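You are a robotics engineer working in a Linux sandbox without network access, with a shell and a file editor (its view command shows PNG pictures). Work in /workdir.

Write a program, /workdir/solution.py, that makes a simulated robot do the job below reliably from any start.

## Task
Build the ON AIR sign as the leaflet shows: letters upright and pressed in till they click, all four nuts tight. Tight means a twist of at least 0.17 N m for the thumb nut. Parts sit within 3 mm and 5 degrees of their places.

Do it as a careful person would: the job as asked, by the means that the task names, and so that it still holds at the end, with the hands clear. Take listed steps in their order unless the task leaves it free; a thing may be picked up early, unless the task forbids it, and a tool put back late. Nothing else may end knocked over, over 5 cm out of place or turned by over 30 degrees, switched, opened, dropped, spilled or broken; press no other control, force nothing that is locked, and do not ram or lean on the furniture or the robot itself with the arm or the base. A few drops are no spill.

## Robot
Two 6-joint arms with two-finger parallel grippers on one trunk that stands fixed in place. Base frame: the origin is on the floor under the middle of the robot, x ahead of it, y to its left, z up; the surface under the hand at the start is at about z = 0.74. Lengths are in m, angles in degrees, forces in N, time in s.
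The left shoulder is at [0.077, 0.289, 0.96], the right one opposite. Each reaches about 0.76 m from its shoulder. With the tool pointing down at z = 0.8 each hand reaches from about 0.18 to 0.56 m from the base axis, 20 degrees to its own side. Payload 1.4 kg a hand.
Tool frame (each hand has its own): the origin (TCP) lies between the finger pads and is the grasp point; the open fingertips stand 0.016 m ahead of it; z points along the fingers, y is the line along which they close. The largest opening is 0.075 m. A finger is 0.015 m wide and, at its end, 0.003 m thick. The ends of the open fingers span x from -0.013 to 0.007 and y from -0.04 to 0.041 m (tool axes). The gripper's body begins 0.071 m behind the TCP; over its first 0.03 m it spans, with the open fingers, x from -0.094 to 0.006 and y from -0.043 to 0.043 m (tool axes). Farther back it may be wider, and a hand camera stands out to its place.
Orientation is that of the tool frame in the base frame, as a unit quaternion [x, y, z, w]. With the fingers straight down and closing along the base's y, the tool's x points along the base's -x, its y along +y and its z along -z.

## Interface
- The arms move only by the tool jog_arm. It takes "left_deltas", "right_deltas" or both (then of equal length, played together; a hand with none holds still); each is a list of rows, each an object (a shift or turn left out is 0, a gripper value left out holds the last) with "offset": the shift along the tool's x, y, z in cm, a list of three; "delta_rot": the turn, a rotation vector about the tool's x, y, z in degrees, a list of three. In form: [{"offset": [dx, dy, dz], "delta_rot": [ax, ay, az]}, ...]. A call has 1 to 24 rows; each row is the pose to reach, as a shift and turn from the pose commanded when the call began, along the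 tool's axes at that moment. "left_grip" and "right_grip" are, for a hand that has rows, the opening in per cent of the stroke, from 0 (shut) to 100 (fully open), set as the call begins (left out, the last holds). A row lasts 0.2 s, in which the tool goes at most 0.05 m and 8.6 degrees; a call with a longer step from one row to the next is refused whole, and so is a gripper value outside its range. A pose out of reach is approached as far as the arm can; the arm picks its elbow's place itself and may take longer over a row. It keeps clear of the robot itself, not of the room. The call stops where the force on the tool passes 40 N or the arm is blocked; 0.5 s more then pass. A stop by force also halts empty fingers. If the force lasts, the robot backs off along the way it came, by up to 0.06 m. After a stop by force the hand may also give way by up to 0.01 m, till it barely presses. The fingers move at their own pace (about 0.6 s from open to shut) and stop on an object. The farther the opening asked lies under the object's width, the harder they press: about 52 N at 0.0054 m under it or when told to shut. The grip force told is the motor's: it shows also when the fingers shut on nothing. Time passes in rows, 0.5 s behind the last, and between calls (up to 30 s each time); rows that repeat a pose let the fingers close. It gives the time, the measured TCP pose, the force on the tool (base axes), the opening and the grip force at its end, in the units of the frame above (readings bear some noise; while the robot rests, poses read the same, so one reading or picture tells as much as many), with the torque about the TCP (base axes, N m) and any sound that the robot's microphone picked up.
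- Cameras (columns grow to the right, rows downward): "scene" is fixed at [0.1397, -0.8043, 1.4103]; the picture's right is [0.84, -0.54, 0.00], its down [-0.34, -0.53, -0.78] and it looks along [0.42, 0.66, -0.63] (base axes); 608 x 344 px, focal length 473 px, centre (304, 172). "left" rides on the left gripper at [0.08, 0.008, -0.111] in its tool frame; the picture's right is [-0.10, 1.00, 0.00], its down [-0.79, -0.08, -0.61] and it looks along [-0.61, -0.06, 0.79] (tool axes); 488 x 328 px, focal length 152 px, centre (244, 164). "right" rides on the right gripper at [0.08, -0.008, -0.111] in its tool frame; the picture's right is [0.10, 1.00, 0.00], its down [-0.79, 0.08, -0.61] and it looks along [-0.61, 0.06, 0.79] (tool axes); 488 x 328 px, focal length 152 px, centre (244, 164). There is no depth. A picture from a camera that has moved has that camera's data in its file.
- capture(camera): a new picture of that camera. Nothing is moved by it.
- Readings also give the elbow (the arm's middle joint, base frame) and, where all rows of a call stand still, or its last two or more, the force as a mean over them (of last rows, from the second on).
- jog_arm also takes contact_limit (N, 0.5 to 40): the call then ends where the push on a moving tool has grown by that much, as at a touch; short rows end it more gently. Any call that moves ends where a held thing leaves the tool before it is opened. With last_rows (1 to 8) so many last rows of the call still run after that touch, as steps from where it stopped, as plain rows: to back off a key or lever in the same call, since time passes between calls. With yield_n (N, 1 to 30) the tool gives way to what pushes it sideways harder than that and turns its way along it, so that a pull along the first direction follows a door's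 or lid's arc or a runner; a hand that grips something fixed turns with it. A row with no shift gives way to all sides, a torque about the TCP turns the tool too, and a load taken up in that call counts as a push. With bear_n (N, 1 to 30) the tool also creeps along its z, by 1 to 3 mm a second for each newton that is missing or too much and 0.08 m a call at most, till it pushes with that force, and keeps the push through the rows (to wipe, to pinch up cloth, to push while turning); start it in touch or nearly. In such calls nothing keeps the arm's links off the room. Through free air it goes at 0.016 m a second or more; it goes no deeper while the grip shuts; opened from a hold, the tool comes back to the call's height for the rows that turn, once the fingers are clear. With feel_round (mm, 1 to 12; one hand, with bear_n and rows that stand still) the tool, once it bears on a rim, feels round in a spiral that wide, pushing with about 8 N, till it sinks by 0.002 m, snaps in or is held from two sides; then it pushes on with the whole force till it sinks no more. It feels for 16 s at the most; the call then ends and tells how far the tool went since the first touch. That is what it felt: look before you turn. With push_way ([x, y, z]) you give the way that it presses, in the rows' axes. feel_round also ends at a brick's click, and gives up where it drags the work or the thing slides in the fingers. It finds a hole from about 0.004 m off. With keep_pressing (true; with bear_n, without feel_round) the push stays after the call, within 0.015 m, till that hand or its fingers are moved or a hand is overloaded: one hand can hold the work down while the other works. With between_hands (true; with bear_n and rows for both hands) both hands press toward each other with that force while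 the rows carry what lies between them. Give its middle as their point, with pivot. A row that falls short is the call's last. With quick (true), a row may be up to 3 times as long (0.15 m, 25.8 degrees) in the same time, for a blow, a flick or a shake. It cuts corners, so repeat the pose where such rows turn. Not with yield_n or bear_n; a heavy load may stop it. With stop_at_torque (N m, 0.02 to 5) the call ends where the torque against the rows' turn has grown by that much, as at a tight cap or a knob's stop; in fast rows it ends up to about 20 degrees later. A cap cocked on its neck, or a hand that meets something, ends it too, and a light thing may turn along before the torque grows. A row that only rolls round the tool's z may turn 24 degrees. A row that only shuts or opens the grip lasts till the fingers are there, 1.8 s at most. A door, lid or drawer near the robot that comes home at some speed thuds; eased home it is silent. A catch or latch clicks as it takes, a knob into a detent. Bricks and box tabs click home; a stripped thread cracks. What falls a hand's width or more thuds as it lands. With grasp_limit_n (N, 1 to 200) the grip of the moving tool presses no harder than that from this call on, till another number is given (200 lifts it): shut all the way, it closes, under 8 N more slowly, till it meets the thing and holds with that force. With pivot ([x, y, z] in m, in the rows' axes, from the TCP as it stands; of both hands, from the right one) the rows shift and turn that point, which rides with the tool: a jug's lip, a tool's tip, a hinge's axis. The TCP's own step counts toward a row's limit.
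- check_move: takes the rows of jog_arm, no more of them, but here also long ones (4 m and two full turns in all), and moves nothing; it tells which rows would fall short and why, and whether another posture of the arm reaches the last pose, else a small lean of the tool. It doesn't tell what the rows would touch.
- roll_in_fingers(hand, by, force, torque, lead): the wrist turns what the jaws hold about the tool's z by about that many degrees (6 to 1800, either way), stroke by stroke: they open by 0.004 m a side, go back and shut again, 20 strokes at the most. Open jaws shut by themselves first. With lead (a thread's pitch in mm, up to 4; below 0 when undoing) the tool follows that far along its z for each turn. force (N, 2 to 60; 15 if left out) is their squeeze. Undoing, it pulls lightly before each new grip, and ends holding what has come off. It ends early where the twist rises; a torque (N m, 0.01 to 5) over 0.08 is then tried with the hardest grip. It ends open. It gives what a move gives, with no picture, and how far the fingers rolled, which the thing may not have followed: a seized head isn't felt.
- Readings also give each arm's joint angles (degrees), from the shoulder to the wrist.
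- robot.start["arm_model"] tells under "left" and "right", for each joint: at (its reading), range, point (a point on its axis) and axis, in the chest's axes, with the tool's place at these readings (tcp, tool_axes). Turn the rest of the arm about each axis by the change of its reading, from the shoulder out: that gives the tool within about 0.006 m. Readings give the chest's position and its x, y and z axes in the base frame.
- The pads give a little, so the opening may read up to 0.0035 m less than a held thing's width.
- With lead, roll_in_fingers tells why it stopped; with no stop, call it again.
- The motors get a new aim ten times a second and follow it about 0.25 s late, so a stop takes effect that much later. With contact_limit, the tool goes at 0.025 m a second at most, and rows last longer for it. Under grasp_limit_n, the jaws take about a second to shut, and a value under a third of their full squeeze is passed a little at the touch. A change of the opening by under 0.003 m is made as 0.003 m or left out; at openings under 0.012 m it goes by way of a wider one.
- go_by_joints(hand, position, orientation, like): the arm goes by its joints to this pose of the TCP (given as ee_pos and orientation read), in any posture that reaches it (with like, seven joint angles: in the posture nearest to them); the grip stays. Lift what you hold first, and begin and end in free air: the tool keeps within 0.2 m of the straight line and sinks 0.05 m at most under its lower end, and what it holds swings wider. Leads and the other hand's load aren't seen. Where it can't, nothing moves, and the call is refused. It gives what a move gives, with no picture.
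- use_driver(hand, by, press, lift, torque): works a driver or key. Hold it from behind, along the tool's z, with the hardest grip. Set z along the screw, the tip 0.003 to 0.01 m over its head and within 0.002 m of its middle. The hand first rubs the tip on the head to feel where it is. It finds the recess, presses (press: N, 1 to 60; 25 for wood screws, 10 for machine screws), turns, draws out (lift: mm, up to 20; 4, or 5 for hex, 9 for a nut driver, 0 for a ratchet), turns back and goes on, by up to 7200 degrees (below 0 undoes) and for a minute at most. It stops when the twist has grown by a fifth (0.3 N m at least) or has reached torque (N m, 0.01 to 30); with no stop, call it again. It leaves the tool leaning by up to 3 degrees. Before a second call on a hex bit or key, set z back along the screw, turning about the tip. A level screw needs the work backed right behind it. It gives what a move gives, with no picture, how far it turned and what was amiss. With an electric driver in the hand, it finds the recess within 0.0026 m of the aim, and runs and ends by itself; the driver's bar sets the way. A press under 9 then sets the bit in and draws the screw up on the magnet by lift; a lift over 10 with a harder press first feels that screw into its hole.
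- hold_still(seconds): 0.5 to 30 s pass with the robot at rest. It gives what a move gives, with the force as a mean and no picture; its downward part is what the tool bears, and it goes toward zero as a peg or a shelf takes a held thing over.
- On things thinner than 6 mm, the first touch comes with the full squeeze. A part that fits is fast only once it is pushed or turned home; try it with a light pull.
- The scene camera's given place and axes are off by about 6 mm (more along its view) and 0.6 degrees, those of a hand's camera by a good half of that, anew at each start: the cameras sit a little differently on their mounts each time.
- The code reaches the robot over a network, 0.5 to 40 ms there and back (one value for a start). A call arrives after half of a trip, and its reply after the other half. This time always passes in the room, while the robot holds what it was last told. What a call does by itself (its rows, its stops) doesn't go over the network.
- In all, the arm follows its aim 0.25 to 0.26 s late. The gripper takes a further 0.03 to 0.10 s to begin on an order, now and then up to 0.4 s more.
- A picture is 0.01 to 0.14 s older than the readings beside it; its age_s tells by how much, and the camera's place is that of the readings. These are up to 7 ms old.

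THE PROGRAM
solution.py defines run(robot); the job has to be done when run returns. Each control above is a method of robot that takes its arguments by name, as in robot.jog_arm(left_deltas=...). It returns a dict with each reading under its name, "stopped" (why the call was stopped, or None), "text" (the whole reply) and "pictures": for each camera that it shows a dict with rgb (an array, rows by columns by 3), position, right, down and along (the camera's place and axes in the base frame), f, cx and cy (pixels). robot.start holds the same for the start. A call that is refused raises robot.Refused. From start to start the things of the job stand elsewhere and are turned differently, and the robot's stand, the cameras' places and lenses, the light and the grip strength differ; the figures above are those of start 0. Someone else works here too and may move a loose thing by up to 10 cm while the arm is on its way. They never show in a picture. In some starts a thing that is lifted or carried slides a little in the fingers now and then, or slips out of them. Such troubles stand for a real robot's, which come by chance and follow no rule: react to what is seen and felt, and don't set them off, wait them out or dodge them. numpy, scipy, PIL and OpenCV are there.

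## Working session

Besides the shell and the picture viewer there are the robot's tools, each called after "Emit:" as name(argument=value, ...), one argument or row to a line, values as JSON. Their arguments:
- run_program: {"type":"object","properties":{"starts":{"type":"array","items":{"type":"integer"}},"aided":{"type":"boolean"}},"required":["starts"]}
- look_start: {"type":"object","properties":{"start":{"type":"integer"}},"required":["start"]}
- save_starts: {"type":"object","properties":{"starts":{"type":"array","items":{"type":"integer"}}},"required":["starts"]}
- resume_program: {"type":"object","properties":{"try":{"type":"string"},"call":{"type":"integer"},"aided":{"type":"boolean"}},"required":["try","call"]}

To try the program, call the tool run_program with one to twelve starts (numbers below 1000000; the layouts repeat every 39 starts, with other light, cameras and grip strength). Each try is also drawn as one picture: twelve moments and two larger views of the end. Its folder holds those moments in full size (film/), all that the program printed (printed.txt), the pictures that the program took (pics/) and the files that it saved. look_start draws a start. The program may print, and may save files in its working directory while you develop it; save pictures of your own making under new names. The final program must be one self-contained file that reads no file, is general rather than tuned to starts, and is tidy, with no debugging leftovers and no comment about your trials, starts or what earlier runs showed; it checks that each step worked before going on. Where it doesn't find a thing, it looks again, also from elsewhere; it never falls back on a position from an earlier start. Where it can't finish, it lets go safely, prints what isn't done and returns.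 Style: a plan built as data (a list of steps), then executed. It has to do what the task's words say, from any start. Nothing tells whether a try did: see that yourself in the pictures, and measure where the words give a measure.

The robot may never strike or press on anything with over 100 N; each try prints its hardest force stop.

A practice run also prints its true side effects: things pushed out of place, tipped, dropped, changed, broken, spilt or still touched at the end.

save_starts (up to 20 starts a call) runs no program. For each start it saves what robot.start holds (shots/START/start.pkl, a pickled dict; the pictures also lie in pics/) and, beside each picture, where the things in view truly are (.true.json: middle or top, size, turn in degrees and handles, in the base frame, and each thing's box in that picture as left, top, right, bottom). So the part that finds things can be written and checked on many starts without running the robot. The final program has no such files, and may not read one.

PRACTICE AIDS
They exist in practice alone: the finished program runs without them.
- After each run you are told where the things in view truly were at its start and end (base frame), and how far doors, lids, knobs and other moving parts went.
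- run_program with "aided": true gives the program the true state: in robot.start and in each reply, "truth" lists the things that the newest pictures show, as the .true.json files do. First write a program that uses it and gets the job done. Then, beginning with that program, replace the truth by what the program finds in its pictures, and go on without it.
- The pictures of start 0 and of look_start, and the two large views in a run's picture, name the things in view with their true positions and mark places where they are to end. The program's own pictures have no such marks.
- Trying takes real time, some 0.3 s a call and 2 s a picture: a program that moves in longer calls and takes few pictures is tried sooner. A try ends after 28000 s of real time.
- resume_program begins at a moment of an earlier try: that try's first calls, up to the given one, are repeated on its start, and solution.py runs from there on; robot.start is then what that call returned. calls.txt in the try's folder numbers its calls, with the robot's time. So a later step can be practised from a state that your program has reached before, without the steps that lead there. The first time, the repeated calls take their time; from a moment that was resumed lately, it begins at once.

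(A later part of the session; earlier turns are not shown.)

```bash
cd /workdir && cp sol_final_a.py solution.py && sed -n 1,250p src/f_hands.py
```

```text
# ---------------------------------------------------------------------------------------------
# Looking round, travelling, picking up and putting down
# ---------------------------------------------------------------------------------------------

# Where the left tool goes to look round, as x, y, z, yaw and outward tilt. The first is its place of rest.
LOOKOUTS = [(0.28, 0.42, 0.93, 0, 0), (0.46, 0.44, 0.92, 30, 10), (0.58, 0.32, 0.92, -10, 30),
            (0.52, 0.10, 0.93, -20, 20), (0.40, 0.10, 0.92, -90, 0), (0.36, 0.08, 0.93, 0, 5)]
PICK_ROOM, RELEASE_ROOM = 0.018, 0.005
HOVER = 0.04
SETTING_PITCH = 17
GRIP_FORCE, DRAG_FORCE = 35, 2.5
PECKS = 24


def lookout_pose(arm, x, y, z, yaw, tilt):
    return shift(x, arm.side * y, z) @ turn(Z, arm.side * yaw) @ turn(Y, -tilt) @ DOWN


def lookout(arm, *place):
    return arm.joints_for(lookout_pose(arm, *place))


@dataclass(eq=False)
class Load:
    """A part in the fingers. Its pose in the tool frame is `pose` as last seen, and `felt` as told by touch.
    `laying` holds the angles at which the cover is to be let down."""
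    kind: str
    pose: np.ndarray
    width: float
    felt: np.ndarray = None
    laying: tuple = ()


class Search:
    """Where a seat may lie from where it is seen, along the tool's x and y, given the pecks that missed it."""
    SPOTS = np.mgrid[-0.0048:0.005:0.0004, -0.0036:0.004:0.0004].reshape(2, -1).T
    CATCHES = np.exp(-0.5 * (norm(SPOTS[:, None] - SPOTS) / 0.0008) ** 2)

    def __init__(self):
        self.chances = (1 + norm(self.SPOTS / (0.002, 0.0012)) ** 2) ** -2.5
        self.drift = np.zeros(2)

    @property
    def aim(self):
        """The likeliest spot, less what the arm tends to land off its aim."""
        return self.SPOTS[np.argmax(self.CATCHES @ self.chances)] - self.drift

    def missed(self, landing):
        self.drift = self.drift + 0.35 * np.clip(landing - self.aim - self.drift, -0.002, 0.002)
        self.chances = self.chances * (1 - 0.75 * special.ndtr((0.0009 - norm(self.SPOTS - landing)) / 0.0003))


class Hands:
    def __init__(self, robot):
        self.robot = robot
        self.arms = [Arm(robot, name) for name in SIDES]
        self.bench = Bench(self.arms)
        self.mishaps = []

    def other(self, arm):
        return self.arms[1 - self.arms.index(arm)]

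    @property
    def clicked(self):
        """Whether the letter now being fitted has been heard to click home."""
        return len(self.bench.letters) < len(POCKETS) and any(arm.heard_click for arm in self.arms)

    def lookouts(self, arm):
        """The postures from which an arm looks round, slightly different ones after each mishap."""
        random = np.random.default_rng(len(self.mishaps))
        for place in LOOKOUTS:
            joints = lookout(arm, *(place + random.uniform(-1, 1, 5) * (0.04, 0.05, 0, 25, 5)))
            fit = self.mishaps and strain(joints) < 3 and (self.bench.leaflet is None or
                                                           self.gaps(arm, joints[None], STROKE)[0] > 0.018)
            yield joints if fit else lookout(arm, *place)

    def survey(self):
        """Looks round with both hands, calibrates the arms on the case and finds everything."""
        bench, views = self.bench, {}
        for arm in self.arms:
            arm.follow([lookout(arm, *LOOKOUTS[0])], opening=STROKE)
        for arm in self.arms:
            views[arm] = []
            for joints in self.lookouts(arm):
                arm.follow([joints])
                views[arm].append(arm.picture())
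            arm.learn_mount(views[arm])
            fits = [(find_case(arm.aim_view(view), 1, like=bench.case), view) for view in views[arm][3:]]
            if not any(fit for fit, _ in fits):
                raise Setback("the case is not to be seen")
            fit, first = max((pair for pair in fits if pair[0]), key=lambda pair: pair[0].agreed.sum())
            if bench.case is None:
                bench.calibration.loosen_case(0, 0, fit.pose)
            bench.calibration.update(arm, first, fit)
            bench.case = bench.calibration.case
            for view in views[arm][::-1]:
                if view is not first:
                    bench.see_case(arm, arm.aim_view(view))
            case = bench.case @ turn(Z, 180 * (bench.case[1, 0] * arm.side < 0))
            for reach, yaw, tilt in ((0.04, -60, 10), (0.12, 50, 10), (0.08, 0, 5)):
                x, y, _ = carry(case, (reach, 0, 0))
                for back in np.arange(0, 0.2, 0.02):
                    joints = lookout(arm, x + 0.02 - back, y * arm.side, 0.885, yaw, tilt + 100 * back)
                    if strain(joints) < 3:
                        arm.follow([joints])
                        views[arm].append(arm.picture())
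                        bench.see_case(arm, views[arm][-1])
                        break
            arm.follow([lookout(arm, *LOOKOUTS[0])])
        views = [arm.aim_view(view) for arm in self.arms for view in views[arm]]
        if not bench.see_stand(views):
            raise Setback("the cover is not to be seen")
        bench.home, bench.leaflet = bench.stand, find_leaflet(views, bench.stand[0, 3])
        bench.see_table(views)
        bench.see_all_parts(views)
        for kind in RINGS:
            bench.decoys[kind] = [(spot, score / 2) for spot, score in bench.ring_spots(views, kind)[1]]
        bench.surveyed = True

    def look_round(self):
        """Looks at the case, the stand and the parts afresh."""
        views = []
        for arm in self.arms:
            for joints in self.lookouts(arm):
                self.travel(arm, joints)
                views.append((arm, *self.look(arm)))
            self.rest(arm)
        self.bench.see_studs([(view, case) for _, view, case in views])
        views = [arm.aim_view(view) for arm, view, _ in views]
        if self.bench.cover is None:
            self.bench.cover_in_stand |= self.bench.see_stand(views)
        self.bench.see_all_parts(views)
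        self.bench.see_stray_tiles(views)
        for kind in set(self.bench.missing) & set(RINGS):
            self.bench.see_stray_ring(views, kind)

    def withdraw(self):
        """Sets down what the hands still hold, and takes them to rest, the upper one first."""
        for arm in sorted(self.arms, key=lambda arm: -arm.tool[2, 3]):
            if arm.load and not arm.holds_load():
                self.bench.missing[arm.load.kind].append(arm.tool[:2, 3])
                arm.load = None
            if arm.clamping and not arm.load:
                arm.grip(arm.opening + PICK_ROOM)
            if arm.load and self.clicked:
                self.release(arm)
            arm.rise(min(0.04, TABLE + 0.11 - arm.tool[2, 3]))
            if arm.load and arm.load.kind != "cover":
                self.set_aside(arm)
            if not arm.load:
                self.rest(arm)

    def recover(self):
        """Notes where the hands were when something went wrong, frees them and looks round."""
        self.mishaps += [(arm, arm.tool) for arm in self.arms]
        if self.bench.leaflet is not None:
            self.withdraw()
            if not any(arm.load for arm in self.arms):
                self.look_round()

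    def finish(self):
        """Frees the hands for good: what cannot be set aside is lowered until it is borne, and let go."""
        try:
            self.withdraw()
        finally:
            for arm in [arm for arm in self.arms if arm.load]:
                lowest = carry(arm.tool @ arm.load.pose, shape_of(arm.load.kind))[:, 2].min()
                path = arm.line(shift(z=TABLE - lowest) @ arm.tool)
                arm.follow([arm.joints, *path[joint_room(path) > 0]], contact_limit=8)
                self.release(arm, STROKE)
                self.rest(arm)

    def inspect(self, part, views):
        """Measures a stray part anew, above all in the first of some views."""
        if part.kind in RINGS:
            likely_axis = part.pose[:3, Z] * (not part.doubtful)
            pose, unexplained = see_tumbled(views, part.kind, part.middle, self.bench.level_at, likely_axis)
        else:
            blurs, unexplained = (3, 2, 1.2, 0.6, 0, 0, 0), 0
            pose = fit_tile(views[0], part.kind, part.pose, spread(0.008, 8), views[0].gripper, blurs)
        part.pose = part.pose if pose is None else pose
        if pose is None or unexplained > 0.7 or self.bench.at_stud(part.middle):
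            self.bench.loose.remove(part)
            raise Setback(f"the fallen {part.kind} is not where it was")

    def salvage_costs(self, part):
        """The holds on a stray part, and for each arm the cost of taking it so and turning it toward upright."""
        holds, settings = holds_on_stray(part.kind, part.pose), turn(Y, -np.array(PITCHES)) @ DOWN
        rests = [unrest(part.kind, settings @ inverse(hold.pose)).min() + abs(hold.pitch) / 10 for hold in holds]
        return holds, np.array([self.hold_costs(arm, part.pose[None], holds, PICK_ROOM, part)[:, 0] + rests
                                for arm in self.arms])

    def salvage_way(self, part, arms):
        holds, costs = self.salvage_costs(part)
        costs[[arm not in arms for arm in self.arms]] = np.inf
        return self.cheapest(costs, holds, f"the fallen {part.kind} cannot be taken")

    def stands(self, part, view):
        """Whether a stray part stands on the table after all, and a view shows it just as it shows the others."""
        if part.pose[2, 3] > TABLE + 0.004 or lean_of(part.pose) > 6:
            return False
        pose = shift(*part.pose[:2, 3], TABLE) @ turn(Z, yaw_of(part.pose))
        if part.kind in POCKETS or any(flat_gap(pose, seen) < 0.006
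                                       for _, seen in find_rings(view, part.kind, view.gripper, [pose])):
            part.pose, part.astray, part.doubtful = pose, False, False
        return not part.astray

    def salvage(self, part):
        """Looks closely at a stray part and, unless it stands on the table after all, takes it and sets it aside."""
        self.bench.missing.setdefault(part.kind, [])
        self.bench.decoys[part.kind].append((part.middle, 0.4))
        views = [self.look(self.watch(carry(part.pose, shape_of(part.kind)), self.arms))[0]]
        self.inspect(part, views)
        if self.stands(part, views[0]):
            self.bench.decoys[part.kind].pop()
            return
        if np.isinf(self.salvage_costs(part)[1]).all():
            make_room(self, lambda: self.salvage_costs(part)[1].min())
        arm, hold = self.salvage_way(part, self.arms)
        self.travel(arm, self.hover(arm, part.pose @ hold.pose), hold.width + PICK_ROOM)
        views.insert(0, self.look(arm)[0])
        self.inspect(part, views)
        hold = self.salvage_way(part, [arm])[1]
        self.travel(arm, self.hover(arm, part.pose @ hold.pose), hold.width + PICK_ROOM)
        if part.kind in RINGS:
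            self.seize(arm, part, part.pose, hold, views[0], -0.007)
        else:
            descent = Descent(arm, part.pose @ hold.pose)
            descent.alight((0.004, 0.004), 0.008)
            self.take(descent, part, part.pose, hold)
        self.set_aside(arm)

    def cheapest(self, costs, choices, failure):
        """The arm and the choice with the least cost, of a row of costs for each arm."""
        if not np.isfinite(np.min(costs)):
            raise Setback(failure)
        side, index = np.unravel_index(np.argmin(costs), np.shape(costs))
        return self.arms[side], choices[index]

    def set_aside(self, arm):
        """Puts the held part down on a free spot near by, as upright as the hand can. If that is not upright,
        the spot lets the hand take it again from either side and turn it on."""
        load, spots = arm.load, self.bench.bare[self.bench.room_at(self.bench.bare) > 0.045]
        spots = spots[np.argsort(norm(spots - arm.tool[:2, 3]))]
        places = np.array([shift(*spot, TABLE) for spot in np.vstack([spots[:15], spots[15:400:8]])])
        places = (places[:, None] @ twins_of("nut")).reshape(-1, 4, 4)
        settings = {hold.pitch: hold.pose for hold in holds_of(load.kind)[:len(PITCHES)]}
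        rests = {pitch: unrest(load.kind, pose @ load.pose) + abs(pitch) / 10 for pitch, pose in settings.items()}
```

```bash
cd /workdir && sed -n 250,665p src/f_hands.py
```

```text
        rests = {pitch: unrest(load.kind, pose @ load.pose) + abs(pitch) / 10 for pitch, pose in settings.items()}

        def costs_at(pitch):
            return self.costs(arm, places @ settings[pitch], load.width + PICK_ROOM, None, (0.001, 0.005, 8))

        for pitch in sorted((pitch for pitch in PITCHES if np.isfinite(rests[pitch])), key=rests.get):
            costs = costs_at(pitch)
            swing = np.abs(arm.joints_for(places @ settings[pitch]) - arm.joints).max(axis=1)
            effort = costs + 10 * norm(places[:, :2, 3] - arm.tool[:2, 3]) + swing / 90
            if tumble_of(load.kind, settings[pitch] @ load.pose) > 45:
                effort += np.minimum(costs_at(min(PITCHES)) + costs_at(max(PITCHES)), 10)
            if costs.min() < 5:
                return self.put_down(arm, places[np.argmin(np.where(costs < 5, effort, np.inf))] @ settings[pitch])
        raise Setback(f"there is no room to put the {load.kind} down")

    def gaps(self, arm, joints, opening, but=None):
        """The clearance of an empty hand at some postures, once the other arm has gone to rest."""
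        other = self.other(arm)
        return clearance(arm, joints, opening, self.bench.obstacles(but), other, lookout(other, *LOOKOUTS[0]))

    def gaps_now(self, arm, joints):
        """The clearance at some postures with both hands as they are."""
        other = self.other(arm)
        points = arm.load and carry(arm.load.pose, surface_points(shape_of(arm.load.kind)))
        held = [(other.tool @ other.load.pose, shape_of(other.load.kind))] if other.load else []
        return clearance(arm, joints, arm.opening, self.bench.obstacles() + held, other, other.joints, points)

    def travel(self, arm, goal, opening=None):
        """Takes an arm to a posture by a clear way. The other one goes to rest first, unless it holds something."""
        if not self.other(arm).load:
            self.rest(self.other(arm))
        if opening is not None and opening < arm.opening - 0.002:
            arm.grip(opening)
        self.go(arm, goal)
        if opening is not None and opening > arm.opening + 0.002:
            arm.grip(opening)

    def go(self, arm, goal):
        path = route(arm, goal, lambda joints: self.gaps_now(arm, joints))
        if path is None:
            raise Setback("no clear way")
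        if not arm.follow(path):
            raise Setback(f"the arm was stopped on its way: {arm.reply['stopped']}")

    def rest(self, arm):
        goal = lookout(arm, *LOOKOUTS[0])
        if np.abs(arm.joints - goal).max() > 5:
            self.go(arm, goal)

    def viewpoint(self, arm, points):
        """The posture from which an arm's camera shows most of some points, and how well (0 if not at all)."""
        x, y = points[:, :2].mean(axis=0)
        places = itertools.product(x + np.array([-0.12, -0.06, 0, 0.06]),
                                   y * arm.side + np.array([-0.05, 0.03, 0.11, 0.19, 0.27]),
                                   (0.86, 0.9, 0.94), range(-90, 91, 30), (0, 15, 30))
        joints = arm.joints_for(np.array([lookout_pose(arm, *place) for place in places]))
        joints = joints[strain(joints) < 2]
        if not len(joints):
            return None, 0.0
        cameras = arm.true_pose(joints) @ arm.mount
        local = carry(inverse(cameras), points)
        across, down = np.moveaxis(local[..., :2] / np.maximum(local[..., 2:], 1e-3), -1, 0)
        shown = (np.abs(across) < 1.4) & (down > -0.95) & (down < np.where(np.abs(across) > 0.75, 0.35, -0.2))
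        quality = shown * np.minimum((place_of(cameras)[:, None] - points)[..., 2] / norm(local) ** 2, 6) / 6
        quality /= 1 + self.mishaps_at(arm, arm.true_pose(joints)[:, None], 0.07)
        balls, radii, _ = arm_balls(self.other(arm), self.other(arm).joints[None], self.other(arm).opening)
        best = None, 0.0
        for index in np.argsort(-quality.mean(axis=1)):
            if quality[index].mean() <= best[1]:
                break
            rays = points - place_of(cameras[index])
            offsets = balls[0, radii > 0.004] - place_of(cameras[index])
            shares = np.clip(offsets @ rays.T / norm(rays) ** 2, 0, 1)
            free = (norm(offsets[:, None] - shares[..., None] * rays) > radii[radii > 0.004, None] + 0.005).all(axis=0)
            if (quality[index] * free).mean() > best[1] and self.gaps_now(arm, joints[index, None])[0] > 0.018:
                best = joints[index], (quality[index] * free).mean()
        return best

    def watch(self, points, arms):
        """Sends that one of these arms to look at some points which will see them best, and returns it."""
        (joints, quality), arm = max(((self.viewpoint(arm, points), arm) for arm in arms), key=lambda pair: pair[0][1])
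        if not quality:
            raise Setback("there is no place to look from")
        self.go(arm, joints)
        return arm

    def costs(self, arm, tools, opening, but, tightness):
        """How awkward tool poses are, how tight, and how like those at which something has gone wrong.
        `tightness` gives the least gap, an ample gap, and the cost of having only the least."""
        joints, (least, ample, penalty) = arm.joints_for(tools), tightness
        costs = strain(joints)
        reached = np.isfinite(costs)
        if reached.any():
            gaps = self.gaps(arm, joints[reached], opening, but)
            costs[reached] += np.where(gaps > least, penalty * (ample - gaps).clip(0) / (ample - least), np.inf)
        return costs + 3 * self.mishaps_at(arm, tools, 0.025)

    def mishaps_at(self, arm, tools, reach):
        """How often something has gone wrong with an arm at about each of some tool poses."""
        return sum(1 * (norm(tools[..., :2, 3] - tool[:2, 3]) < reach) * (norm(tools[..., :3, 1] - tool[:3, 1]) < 0.4)
                   for owner, tool in self.mishaps if owner is arm)

    def press_costs(self, arm, tools, but=None):
        return self.costs(arm, tools, 0, but, (0.003, 0.012, 3.6))

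    def hold_costs(self, arm, poses, holds, room, but):
        """The cost of taking each hold on a part in each of some poses."""
        tools = poses[None] @ np.array([hold.pose for hold in holds])[:, None]
        costs = 0.5 * np.minimum(strain(arm.joints_for(shift(z=0.03) @ tools)), 6)
        widths = np.array([hold.width for hold in holds])
        for width in set(widths):
            costs[widths == width] += self.costs(arm, tools[widths == width], width + room, but, (0.001, 0.005, 8))
        return costs

    def grasp_costs(self, arm, pose, kind, holds, room, but=None):
        """For each hold, the cost of taking it on a part at a pose, and the part's best twin pose for it."""
        twins = pose @ twins_of(kind)
        costs = self.hold_costs(arm, twins, holds, room, but)
        return costs.min(axis=1), twins[costs.argmin(axis=1)]

    def twin_for(self, arm, part, hold):
        """That twin of a part's pose on which an arm best takes a hold."""
        cost, twin = self.grasp_costs(arm, part.pose, part.kind, [hold], PICK_ROOM, part)
        if not np.isfinite(cost[0]):
            raise Setback(f"the {part.kind} cannot be taken so")
        return twin[0]

    def hover(self, arm, tool, height=HOVER):
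        joints = arm.joints_near(tool)
        if joint_room(joints) < -OVERREACH:
            raise Setback("a place is out of reach")
        return arm.way_up(joints, tool[2, 3] + height)[-1]

    def look(self, arm):
        """Takes a picture, measures the held part and the case in it, and returns it with the case's pose."""
        view = arm.picture()
        if arm.load and arm.load.kind != "cover":
            self.gauge(arm, view)
        case = self.bench.see_case(arm, view, self.hiding(arm, view))
        return view, self.bench.case if case is None else case

    @staticmethod
    def hiding(arm, view):
        return [carry(view.tool @ arm.load.pose, shape_of(arm.load.kind))] if arm.load else []

    def gauge(self, arm, view):
        """Measures where the held part sits in the fingers."""
        load = arm.load
        if not arm.holds_load():
            raise Setback(f"the {load.kind} is not in the fingers")
        start, closing = view.tool @ load.felt, np.abs(load.felt[1, :3]) > 0.7
        sigma = np.where(closing, 0.0005, (0.003, 0.003, 0.0003))
        if load.kind in RINGS:
            faces_camera = carry(inverse(start), place_of(view.camera))[Z] > 0.03
            painting = fit_ring(view, load.kind, start, sigma, view.gripper, -0.001) if faces_camera else None
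            pose = painting and painting.pose
        else:
            pose = fit_tile(view, load.kind, start, spread(sigma, 0.7), np.zeros_like(view.gripper))
        if pose is not None:
            load.pose = inverse(view.tool) @ pose

    def find(self, arm, part, tool_for, opening):
        """Hovers over a part until a picture shows it where it was thought to be; returns that picture."""
        for _ in range(4):
            self.travel(arm, self.hover(arm, tool_for()), opening)
            before, sightings = part.pose, part.sightings
            view = self.look(arm)[0]
            self.bench.see_parts(view, forget=False)
            if part.sightings == sightings:
                view = self.look(self.watch(carry(part.pose, shape_of(part.kind)), [arm]))[0]
                self.bench.see_parts(view)
                if part.sightings <= 1:
                    break
                self.travel(arm, self.hover(arm, tool_for()))
            if flat_gap(before, part.pose) < 0.008:
                return view
        raise Setback(f"the {part.kind} is not where it was")

    def pick(self, arm, part, hold):
        """Takes a loose part up from the table."""
        view = self.find(arm, part, lambda: self.twin_for(arm, part, hold) @ hold.pose, hold.width + PICK_ROOM)
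        twins = part.pose @ twins_of(part.kind)
        if part.kind in RINGS:
            twins = shift(*place_of(part.pose)) @ turn(Z, [yaw_of(arm.tool @ inverse(hold.pose))])
        self.seize(arm, part, twins[np.argmax(twins[:, :2, 0] @ (arm.tool @ inverse(hold.pose))[:2, 0])], hold, view)

    def seize(self, arm, part, pose, hold, view, deepest=-1.0):
        """Feels for the ground beside a part, corrects the pose that a view gave it by that, and takes it."""
        descent = Descent(arm, shift(z=-hold.lift) @ pose @ hold.pose)
        rise = descent.touch(0.004, deepest)
        if rise > 0.008:
            raise Setback(f"a finger came down on something beside the {part.kind}")
        sight = carry(pose, (0, 0, shape_of(part.kind)[-1, 2])) - place_of(view.camera)
        self.take(descent, part, shift(*(sight * rise * (rise > deepest) / sight[2])) @ pose, hold)

    def take(self, descent, part, pose, hold):
        """Comes down on a part that is known to have a pose, and shuts the fingers on it."""
        arm, descent.goal = descent.arm, pose @ hold.pose
        if not descent.alight((0.0025, 0.0012)):
            raise Setback("the arm does not come to its place")
        arm.grip(0, GRIP_FORCE)
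        self.bench.loose.remove(part)
        felt = frame(inverse(hold.pose)[:3, :3], place_of(inverse(arm.tool) @ pose) * (1, 0, 1))
        arm.load = Load(part.kind, felt, hold.width, felt)
        self.look(arm)

    def release(self, arm, room=RELEASE_ROOM):
        """Opens the fingers and lifts them clear."""
        arm.grip(arm.load.width + room)
        arm.load = None
        arm.rise(0.03)

    def put_down(self, arm, tool):
        """Sets the held part on the table, with the tool at about a pose."""
        self.travel(arm, self.hover(arm, tool, 0.02))
        self.look(arm)
        Descent(arm, tool).touch(0.005)
        part = Part(arm.load.kind, arm.tool @ arm.load.pose, sightings=2)
        arm.glide(arm.tool)
        part.astray = tumble_of(part.kind, part.pose) > 45
        if not part.astray:
            part.pose = shift(*part.middle[:2], TABLE) @ turn(Z, yaw_of(part.pose))
        self.bench.loose.append(part)
        self.release(arm, PICK_ROOM)

    def lower(self, arm, seat, lip):
        """Feels the lip above a seat with the held part set askew, then pecks until the part has gone past it.
        Returns the descent whose goal is on the lip."""
        load = arm.load

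        def goal_for(case, offset):
            return case @ shift(z=lip) @ seat @ offset @ inverse(load.pose)

        def levelled(height):
            """The lip's height as felt, unless that is so far off that the part must sit otherwise in the fingers."""
            if abs(height) < 0.0025:
                return height
            load.felt = inverse(arm.tool) @ shift(z=-height) @ arm.tool @ load.felt
            return 0.0

        askew = shift(y=0.005) if load.kind in RINGS else turn(Z, 9)
        self.travel(arm, self.hover(arm, goal_for(self.bench.case, askew), 0.018))
        descent = Descent(arm, goal_for(self.look(arm)[1], askew), carry(load.pose, shape_of(load.kind)[::2] * 0.5))
        level, past = descent.touch(0.002, -0.008), -min(0.55 * lip, 0.006)
        if level < -0.008:
            return descent
        search, level = Search(), levelled(level)
        for _ in range(PECKS):
            descent.go(0.012)
            goal, axes = goal_for(self.look(arm)[1], shift()), arm.tool[:2, :2]
            descent.goal = shift(*(axes @ search.aim), level) @ goal
            height = descent.touch(0.0015, past)
            if height < past or self.clicked:
                return descent
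            if height > 0.0025 and load.kind in RINGS:
                level = levelled(level + height)
            search.missed((carry(arm.tool, descent.points) - carry(goal, descent.points)).mean(axis=0)[:2] @ axes)
        raise Setback(f"the {load.kind} does not go onto its place")

    def direct_ways(self, part, place, holds):
        """The cheapest way for each arm to take a part to a place, as (cost, arm, hold, the place's twin)."""
        ways = []
        for arm in self.arms:
            costs, twins = self.grasp_costs(arm, place, part.kind, holds, RELEASE_ROOM, part)
            outward = (place_of(place) - foot_of(arm.side))[:2]
            beyond = shift(*(0.008 * outward / norm(outward))) @ twins @ np.array([hold.pose for hold in holds])
            costs = costs + [abs(hold.pitch) / 10 for hold in holds] + 10 * np.isinf(strain(arm.joints_for(beyond)))
            useful = np.flatnonzero(np.isfinite(costs))
            if len(useful):
                taking = self.grasp_costs(arm, part.pose, part.kind, [holds[i] for i in useful], PICK_ROOM, part)[0]
                costs = costs[useful] + taking
                best = useful[costs.argmin()]
                ways.append((costs.min(), arm, holds[best], twins[best]))
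        return min(ways, key=lambda way: way[0], default=(np.inf, None, None, None))

    def relay_way(self, part, place, holds):
        """The cheapest way to take a part to a free spot from which an arm can take it on to a place."""
        spots = self.bench.bare[self.bench.room_at(self.bench.bare, part) > 0.045]
        giver, taker = (min(self.arms, key=lambda arm: norm((place_of(pose) - foot_of(arm.side))[:2]))
                        for pose in (part.pose, place))
        reaches = np.array([norm(spots - foot_of(arm.side)[:2]) for arm in (giver, taker)])
        effort = (30 * (reaches - 0.43).clip(0) + 30 * (0.25 - reaches).clip(0)).sum(axis=0)
        effort = effort + norm(spots - part.pose[:2, 3]) + norm(spots - place[:2, 3])
        ways = []
        for _ in range(6):
            spot = spots[effort.argmin()]
            effort = effort + 100 * (norm(spots - spot) < 0.05)
            for yaw in (0,) if part.kind in RINGS else range(0, 360, 45):
                pose = shift(*spot, TABLE) @ turn(Z, yaw)
                cost, *way = self.direct_ways(part, pose, holds_of(part.kind))
                if np.isfinite(cost):
                    before, part.pose = part.pose, pose
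                    ways.append((cost + min(self.direct_ways(part, place, holds)[0], 50), *way))
                    part.pose = before
            if any(way[0] < 8 for way in ways):
                break
        return min(ways, key=lambda way: way[0], default=(np.inf, None, None, None))

    def drags(self, arm, part):
        """Some ways for an arm to move a part with its shut fingertips: their cost, the tool's pose from the
        part's foot, and the part's shift."""
        foot, gap = place_of(part.pose), SWEEP_GAP * (part.kind in RINGS)
        for tools, efforts in drag_poses(part.kind, foot_of(arm.side) - foot):
            costs = self.press_costs(arm, shift(*foot) @ tools, part) + efforts
            usable = np.argsort(costs)[:min(np.isfinite(costs).sum(), 120)]
            for index in usable[::len(usable) // (40 if part.kind in RINGS else 15) + 1]:
                headings = tools[index, None, :3, X] if part.kind in RINGS else circle(1, 0, 16)
                shifts = headings[:, None] * np.arange(0, 0.23, 0.015)[:, None]
                room = self.bench.room_at((foot + shifts)[..., :2], part) - radius_of(part.kind)
                free = np.logical_and.accumulate(room >= min(room[0, 0], 0.006), axis=1)
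                along_way, tips = np.full(free.shape, np.inf), foot + shifts + gap * headings[:, None]
                passed = np.array([shift(*tip) for tip in tips[free]])
                along_way[free] = self.press_costs(arm, passed @ tools[index], part)
                along_way = np.maximum.accumulate(along_way, axis=1) + costs[index] + 30 * norm(shifts)
                useful = np.isfinite(along_way) & (norm(shifts) > 0.02)
                yield from ((cost, tools[index], by) for cost, by in zip(along_way[useful], shifts[useful]))

    def drag_way(self, part):
        """How to move a part toward a spot where it can be pinched, if possible even should it stop a little short:
        the cost, then the arm, the tool's pose and the shift. The cost is high if no such spot is reached, and
        infinite if the part cannot be moved."""
        def pinched_after(arm, by):
            pose, holds = shift(*by) @ part.pose, holds_of(part.kind)
            return any(self.grasp_costs(each, pose, part.kind, holds, PICK_ROOM + 0.012, part)[0].min() < 3
                       for each in (self.arms if part.kind in RINGS else [arm]))

        ways, barely = {}, []
        for way in sorted(((cost, arm, *rest) for arm in self.arms for cost, *rest in self.drags(arm, part)),
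                          key=lambda way: way[0]):
            ways.setdefault(tuple(way[3].round(3)), way)
        for cost, arm, tool, by in ways.values():
            if barely and cost > barely[0][0] + 5:
                break
            if pinched_after(arm, by):
                if pinched_after(arm, by * (1 - 0.01 / norm(by))):
                    return cost, arm, tool, by
                barely.append((cost, arm, tool, by))
        if barely:
            return barely[0]
        feet = np.array([foot_of(arm.side) for arm in self.arms])
        cost, *way = min(ways.values(), key=lambda way: norm(place_of(part.pose) + way[3] - feet).min(),
                         default=[np.inf])
        return cost + 20, *way

    def drag(self, part, arm, tool, by):
        """Draws a tile along under the shut fingertips, or sweeps a ring along with their flat side."""
        self.find(arm, part, lambda: shift(*place_of(part.pose)) @ tool, 0.0)
        aim, heading = shift(*place_of(part.pose)) @ tool, by / norm(by)
        Descent(arm, aim).touch(0.003)
        lift, gap, force = 0, 0, DRAG_FORCE
        if part.kind in RINGS:
            lift, gap, force = carry(tool, SHUT_TIPS)[:, Z].min(), SWEEP_GAP, 0
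        start, push = shift(z=lift) @ arm.tool, arm.give_under(np.array([0, 0, -force]), place_of(part.pose))
        end = shift(*(by + gap * heading)[:2], start[Z, 3] - aim[Z, 3]) @ aim
        poses = between(start, end, 1 + int(norm(by) / 0.012))
        path = np.array([arm.joints] + [arm.joints_near(pose) for pose in poses])
        path = path[np.logical_and.accumulate(joint_room(path) > 0)]
        arm.send(path[1:] + np.sign(np.diff(path, axis=0)) * LAG + push, pace=0.2)
        arm.send([arm.joints])
        part.pose, part.sharpness = shift(*heading * (place_of(arm.tool - aim) @ heading - gap)) @ part.pose, 0.0
        arm.rise(HOVER)
        self.bench.see_parts(self.look(arm)[0])

    def reach_cost(self, part):
        """The cost of getting hold of a part, be it after a drag. A sleeve is apt to topple in one."""
        cost = min(self.grasp_costs(arm, part.pose, part.kind, holds_of(part.kind), PICK_ROOM, part)[0].min()
                   for arm in self.arms)
        return cost if np.isfinite(cost) else self.drag_way(part)[0] + (30 if part.kind == "sleeve" else 10)

    def bring_near(self, part):
        """Frees a part that cannot be pinched where it lies, by shifting the cover or by dragging the part."""
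        cost, *way = self.drag_way(part)
        if (cost > 20 or part.kind == "sleeve") and make_room(self, lambda: self.reach_cost(part)):
            return
        if not way:
            raise Setback(f"no {part.kind} can be reached")
        self.drag(part, *way)

    def sure_parts(self, kind):
        """The loose parts of a kind that have been seen twice, after a second look if there are none."""
        while True:
            parts = [part for part in self.bench.loose if part.kind == kind]
            if not parts:
                self.bench.missing.setdefault(kind, [])
                raise Setback(f"no {kind} is to be seen")
            if any(part.sightings > 1 for part in parts):
                return [part for part in parts if part.sightings > 1]
            part = max(parts, key=lambda part: part.sharpness)
            self.bench.see_parts(self.look(self.watch(carry(part.pose, shape_of(kind)), self.arms))[0])
            self.bench.loose = [other for other in self.bench.loose if other is not part or part.sightings > 1]

    def fetch(self, kind, seat):
        """Picks a part of a kind up so that it can go onto a seat. Returns the arm and the seat's twin for it."""
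        holds = [hold for hold in holds_of(kind) if abs(hold.pitch) <= SETTING_PITCH]
        for _ in range(10):
            place = self.bench.case @ seat
            parts = sorted(self.sure_parts(kind), key=lambda part: (not part.astray, flat_gap(part.pose, place)))
            if parts[0].astray:
                self.salvage(parts[0])
                continue
            ways = [(self.direct_ways(part, place, holds), part) for part in parts]
            (cost, arm, hold, twin), part = min(ways, key=lambda pair: pair[0][0])
            for other in parts if cost > 7 else ():
                relay_cost, *relay = self.relay_way(other, place, holds)
                if relay_cost + 3 < cost:
                    self.pick(relay[0], other, relay[1])
                    self.put_down(relay[0], relay[2] @ inverse(relay[0].load.pose))
                    break
            else:
                if not np.isfinite(cost):
                    self.bring_near(part)
                    continue
                twin = inverse(self.bench.case) @ twin
                self.pick(arm, part, hold)
                return arm, twin
        raise Setback(f"the {kind} cannot be brought to its place")
```

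```bash
cd /workdir && grep -n "def see_case" -A42 src/d_bench.py; grep -n "def see_studs" -A28 src/d_bench.py; grep -n "def obstacles" -A18 src/d_bench.py;  grep -n -E "^(COVER|STUD|CASE|THREAD|NUT_SEAT|TUBE|POCKET)" src/a_geometry.py; grep -n "def fit_cover" -A32 src/b_vision.py
```

```text
111:    def see_case(self, arm, view, hiding=(), cover=None):
112-        """Fits the case where a view shows enough of it, and returns its pose as that view has it."""
113-        cover = self.case @ self.cover if cover is None and self.cover is not None else cover
114-        covered = cover is not None
115-        others = list(hiding) + [carry(self.case @ part.pose, shape_of(part.kind))
116-                                 for part in self.fitted if part.kind in RINGS]
117-        others += [carry(cover, strip) for strip in BORDER if covered] + self.veils()
118-        doubt = self.calibration.doubt(arm, view) * 4 + spread((0.002, 0.002, 3e-4), (0.05, 0.05, 0.5))
119-        reaches = (12, 8, 5, 3, 2, 1.5) if doubt[:3, :3].trace() > 0.008 ** 2 else (5, 3, 2, 1.5)
120-        fit = fit_case(view, self.calibration.case, doubt, self.letters, others, reaches, covered)
121-        if fit.seen.sum() < 24 or view.sharpness(place_of(fit.pose)) < 0.15:
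122-            return None
123-        if min(fit.share(), fit.share(slice(1, None)) if fit.seen[1:].sum() >= 12 else 1) < (0.5 if covered else 0.65):
124-            doubt = doubt + spread((0.006, 0.006, 0), (0, 0, 2))
125-            steps = np.vstack([np.zeros(3), circle(0.004, 0, 4), circle(0.012, 0, 4)])
126-            fit = max((fit_case(view, self.calibration.case @ shift(*by), doubt, self.letters, others,
127-                                (12, 8, 5, 3, 2, 1.5), covered) for by in steps), key=lambda fit: fit.agreed.sum())
128-            if fit.share() < 0.8:
129-                fit = find_case(view, 0.1, self.letters) if fit.seen[1:].sum() > 24 else None
130-            if fit is None:
131-                return None
132-        stayed, slid = self.calibration.surprise(arm, view, fit)
133-        if stayed > 5.5:
134-            moved = norm(carry(fit.pose, CASE) - carry(self.calibration.case, CASE)).max()
135-            slight = moved < 0.015 and fit.share() > 0.85
136-            if slid > 7 or (fit.agreed[1:].sum() < 20 and not slight):
137-                return None
138-            self.calibration.loosen_case(*(0.006, 1.5) if slight else (0.05, 20, fit.pose))
139-        pose = self.calibration.update(arm, view, fit)
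140-        self.case = self.calibration.case
141-        return pose
142-
143-    def see_parts(self, view, forget=True):
144-        """Notes the loose parts in a view, and may forget those that it plainly does not show."""
145-        shapes = [carry(*thing) for thing in self.fixtures()] + [carry(self.leaflet @ shift(z=0.04), LEAFLET[:4])]
146-        clear = view.hiding(shapes)
147-        found = find_tiles(view, [letter for letter in POCKETS if letter not in self.letters], clear)
148-        tiles = found + [(part.kind, part.pose) for part in self.loose if part.kind in POCKETS and
149-                         part.kind not in dict(found)]
150-        clear_of_tiles = view.hiding(shapes + [carry(pose, TILE) for _, pose in tiles])
151-        wanted = [kind for kind in RINGS if sum(part.kind == kind for part in self.fitted) < len(STUDS)]
152-        unseen = list(self.loose)
153-        for kind in wanted:
193:    def see_studs(self, looks):
194-        """Notes the rings on the studs that most of these views, each with its case, show."""
195-        kind, height = ("sleeve", CASE_TOP) if self.cover is None else ("nut", THREAD_START)
196-        for stud, place in enumerate(STUDS):
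197-            votes = [ring_on_stud(kind, stud, *look) for look in looks]
198-            if votes.count(True) > 2 * votes.count(False) + 1 and not self.fitted_at(kind, shift(*place)):
199-                self.fitted.append(Part(kind, shift(*place, height)))
200-
201-    def see_stray_tiles(self, views):
202-        """Notes the tiles that are missing from the table and that these views show elsewhere."""
203-        sure = [part.kind for part in self.loose if part.sightings > 1] + self.letters
204-        strays = {}
205-        for view in views:
206-            for kind, pose in find_tiles(view, [letter for letter in POCKETS if letter not in sure],
207-                                         view.gripper, True):
208-                stray = Part(kind, pose, view.sharpness(place_of(pose)), 2, astray=True, doubtful=True)
209-                strays.setdefault(kind, []).append(stray)
210-        strays = [max(parts, key=lambda part: part.sharpness) for parts in strays.values()]
211-        strays = [part for part in strays if part.pose[2, 3] > TABLE + 0.008]
212-        self.loose = [part for part in self.loose if part.kind not in [stray.kind for stray in strays]] + strays
213-
214-    def ring_spots(self, views, kind):
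215-        """These views with masks of what is known, and the other places in them that look like a ring of a kind."""
216-        rings = [(part.kind, part.pose) for part in self.loose if not part.doubtful]
217-        rings += [(part.kind, self.case @ part.pose) for part in self.fitted if part.kind in RINGS]
218-        shapes = [carry(pose, shape_of(other)) for other, pose in rings]
219-        shapes += [carry(self.case @ shift(*xy), STUD * (2, 2, 1)) for xy in STUDS]
220-        shapes += [carry(self.rack, piece) for piece in STAND_PIECES]
221-        shapes += [carry(self.leaflet @ shift(z=0.04), LEAFLET[:4])]
87:    def obstacles(self, but=None):
88-        if self.case is None:
89-            return []
90-        things = self.fixtures(but) + [(part.pose, shape_of(part.kind)) for part in self.loose if part is not but]
91-        if self.cover_in_stand and self.stand is not None and but != "cover":
92-            things.append((self.stand @ COVER_IN_STAND, COVER + 0.004 * np.sign(COVER)))
93-        things += [(self.leaflet, LEAFLET)] * (self.leaflet is not None)
94-        return things + [(shift(self.depth + 0.04, 0, TABLE) @ turn(Y, 30), BACKDROP)]
95-
96-    def room_at(self, spots, but=None):
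97-        """How far spots on the table (x and y) lie from the nearest thing."""
98-        things = [carry(pose, surface_points(corners, 0.01))[:, :2] for pose, corners in self.obstacles(but)[:-1]]
99-        return np.minimum(spatial.KDTree(np.vstack(things)).query(spots)[0], self.depth + 0.05 - spots[..., 0])
100-
101-    def level_at(self, spots):
102-        """The height of what a ring would come to rest on at spots (x and y)."""
103-        tops = [(self.rack, STAND_BAR), (self.case, CASE)]
104-        tops += [(self.case @ part.pose, TILE * (1, 1, 1.15)) for part in self.fitted if part.kind in POCKETS]
105-        level = np.full(spots.shape[:-1], TABLE)
130:CASE_TOP = 0.022
131:CASE = box_corners((-0.180, -0.054, 0.0043), (0.180, 0.054, CASE_TOP))
132:POCKET_FLOOR = 0.018
133:POCKETS = {"O": -0.116, "N": -0.064, "A": 0.012, "I": 0.064, "R": 0.116}
136:STUDS = [(x, y) for x in (-0.162, 0.162) for y in (0.036, -0.036)]
137:STUD_TOP = 0.057
138:STUD = box_corners((-0.003, -0.003, 0), (0.003, 0.003, STUD_TOP))
139:THREAD_START, THREAD_PITCH = 0.052, 0.001
143:TUBE_HEIGHT = 0.0169
144:TUBE_WIDTH = 0.0052
182:COVER_THICKNESS = 0.005
183:COVER_WEIGHT = 2.3
184:COVER = box_corners((-0.180, -0.054, -COVER_THICKNESS / 2), (0.180, 0.054, COVER_THICKNESS / 2))
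188:COVER_IN_STAND = shift(z=0.062) @ turn(X, -90)
189:COVER_SEAT = CASE_TOP + RINGS["sleeve"].height
190:NUT_SEAT = 0.046
502:def fit_cover(view, corners, start, covariance, others, reaches, darkest=0.0):
503-    """Fits the cover by its outline against the table, or by its pane against its white border. Shades below
504-    `darkest` count as one, so that the edges of things behind the pane do not show."""
505-    shade, hidden = -view.rgb[..., 0].clip(darkest), view.hiding(others)
506-    return fit_pose(view, lambda pose, reach: [outline(view, pose, corners, shade, hidden, 0.008, contrast=0.07)],
507-                    start, covariance, reaches)
508-
509-
510-def find_stand(views):
511-    """The pose of the stand, from where the views agree on an upright sheet of the cover's tint."""
512-    layers = []
513-    for height in (0.025, 0.05, 0.075, 0.1, 0.135):
514-        plans = [Plan(view, TABLE + height, 0.005) for view in views]
515-        votes = sum(np.clip(plan.draw(plan.view.tint()) / 0.4, 0, 1) * plan.seen for plan in plans)
516-        layers.append((votes / (sum(plan.seen for plan in plans) + 0.5)).astype(np.float32))
517-    sheet, guesses = np.mean(layers[:-1], axis=0) + np.min(layers[:-1], axis=0) - layers[-1], []
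518-    for yaw in range(0, 180, 3):
519-        x, y = np.abs(stencil(0.22, plans[0].cell, yaw))
520-        beyond_ends = mean_under(sheet, (y < 0.004) & (np.abs(x - 0.2) < 0.02))
521-        score = mean_under(sheet, (y < 0.004) & (x < 0.18)) - 0.4 * beyond_ends
522-        guesses.append((score.max(), plans[0].pose(np.unravel_index(score.argmax(), score.shape), yaw)))
523-    score, pose = max(guesses, key=lambda guess: guess[0])
524-    return pose if score > 0.35 else None
525-
526-
527-def find_rack(view, start, others, play):
528-    """The pose about a start at which most of the stand falls on brown wood in a view. `others` may hide it,
529-    and `play` is how far it may have gone across."""
530-    points = np.vstack([surface_points(piece) for piece in STAND_PIECES])
531-    steps = itertools.product(np.linspace(-0.2, 0.2, 101), np.linspace(-play, play, 21),
532-                              np.linspace(-375, 375, 11) * play)
533-    poses = np.array([start @ shift(x, y) @ turn(Z, yaw) for x, y, yaw in steps])
534-    wooden = (np.abs(hue_of(view.rgb) - 25) < 15) & (np.ptp(view.rgb, axis=2) > 0.25 * view.rgb.max(axis=2))
```

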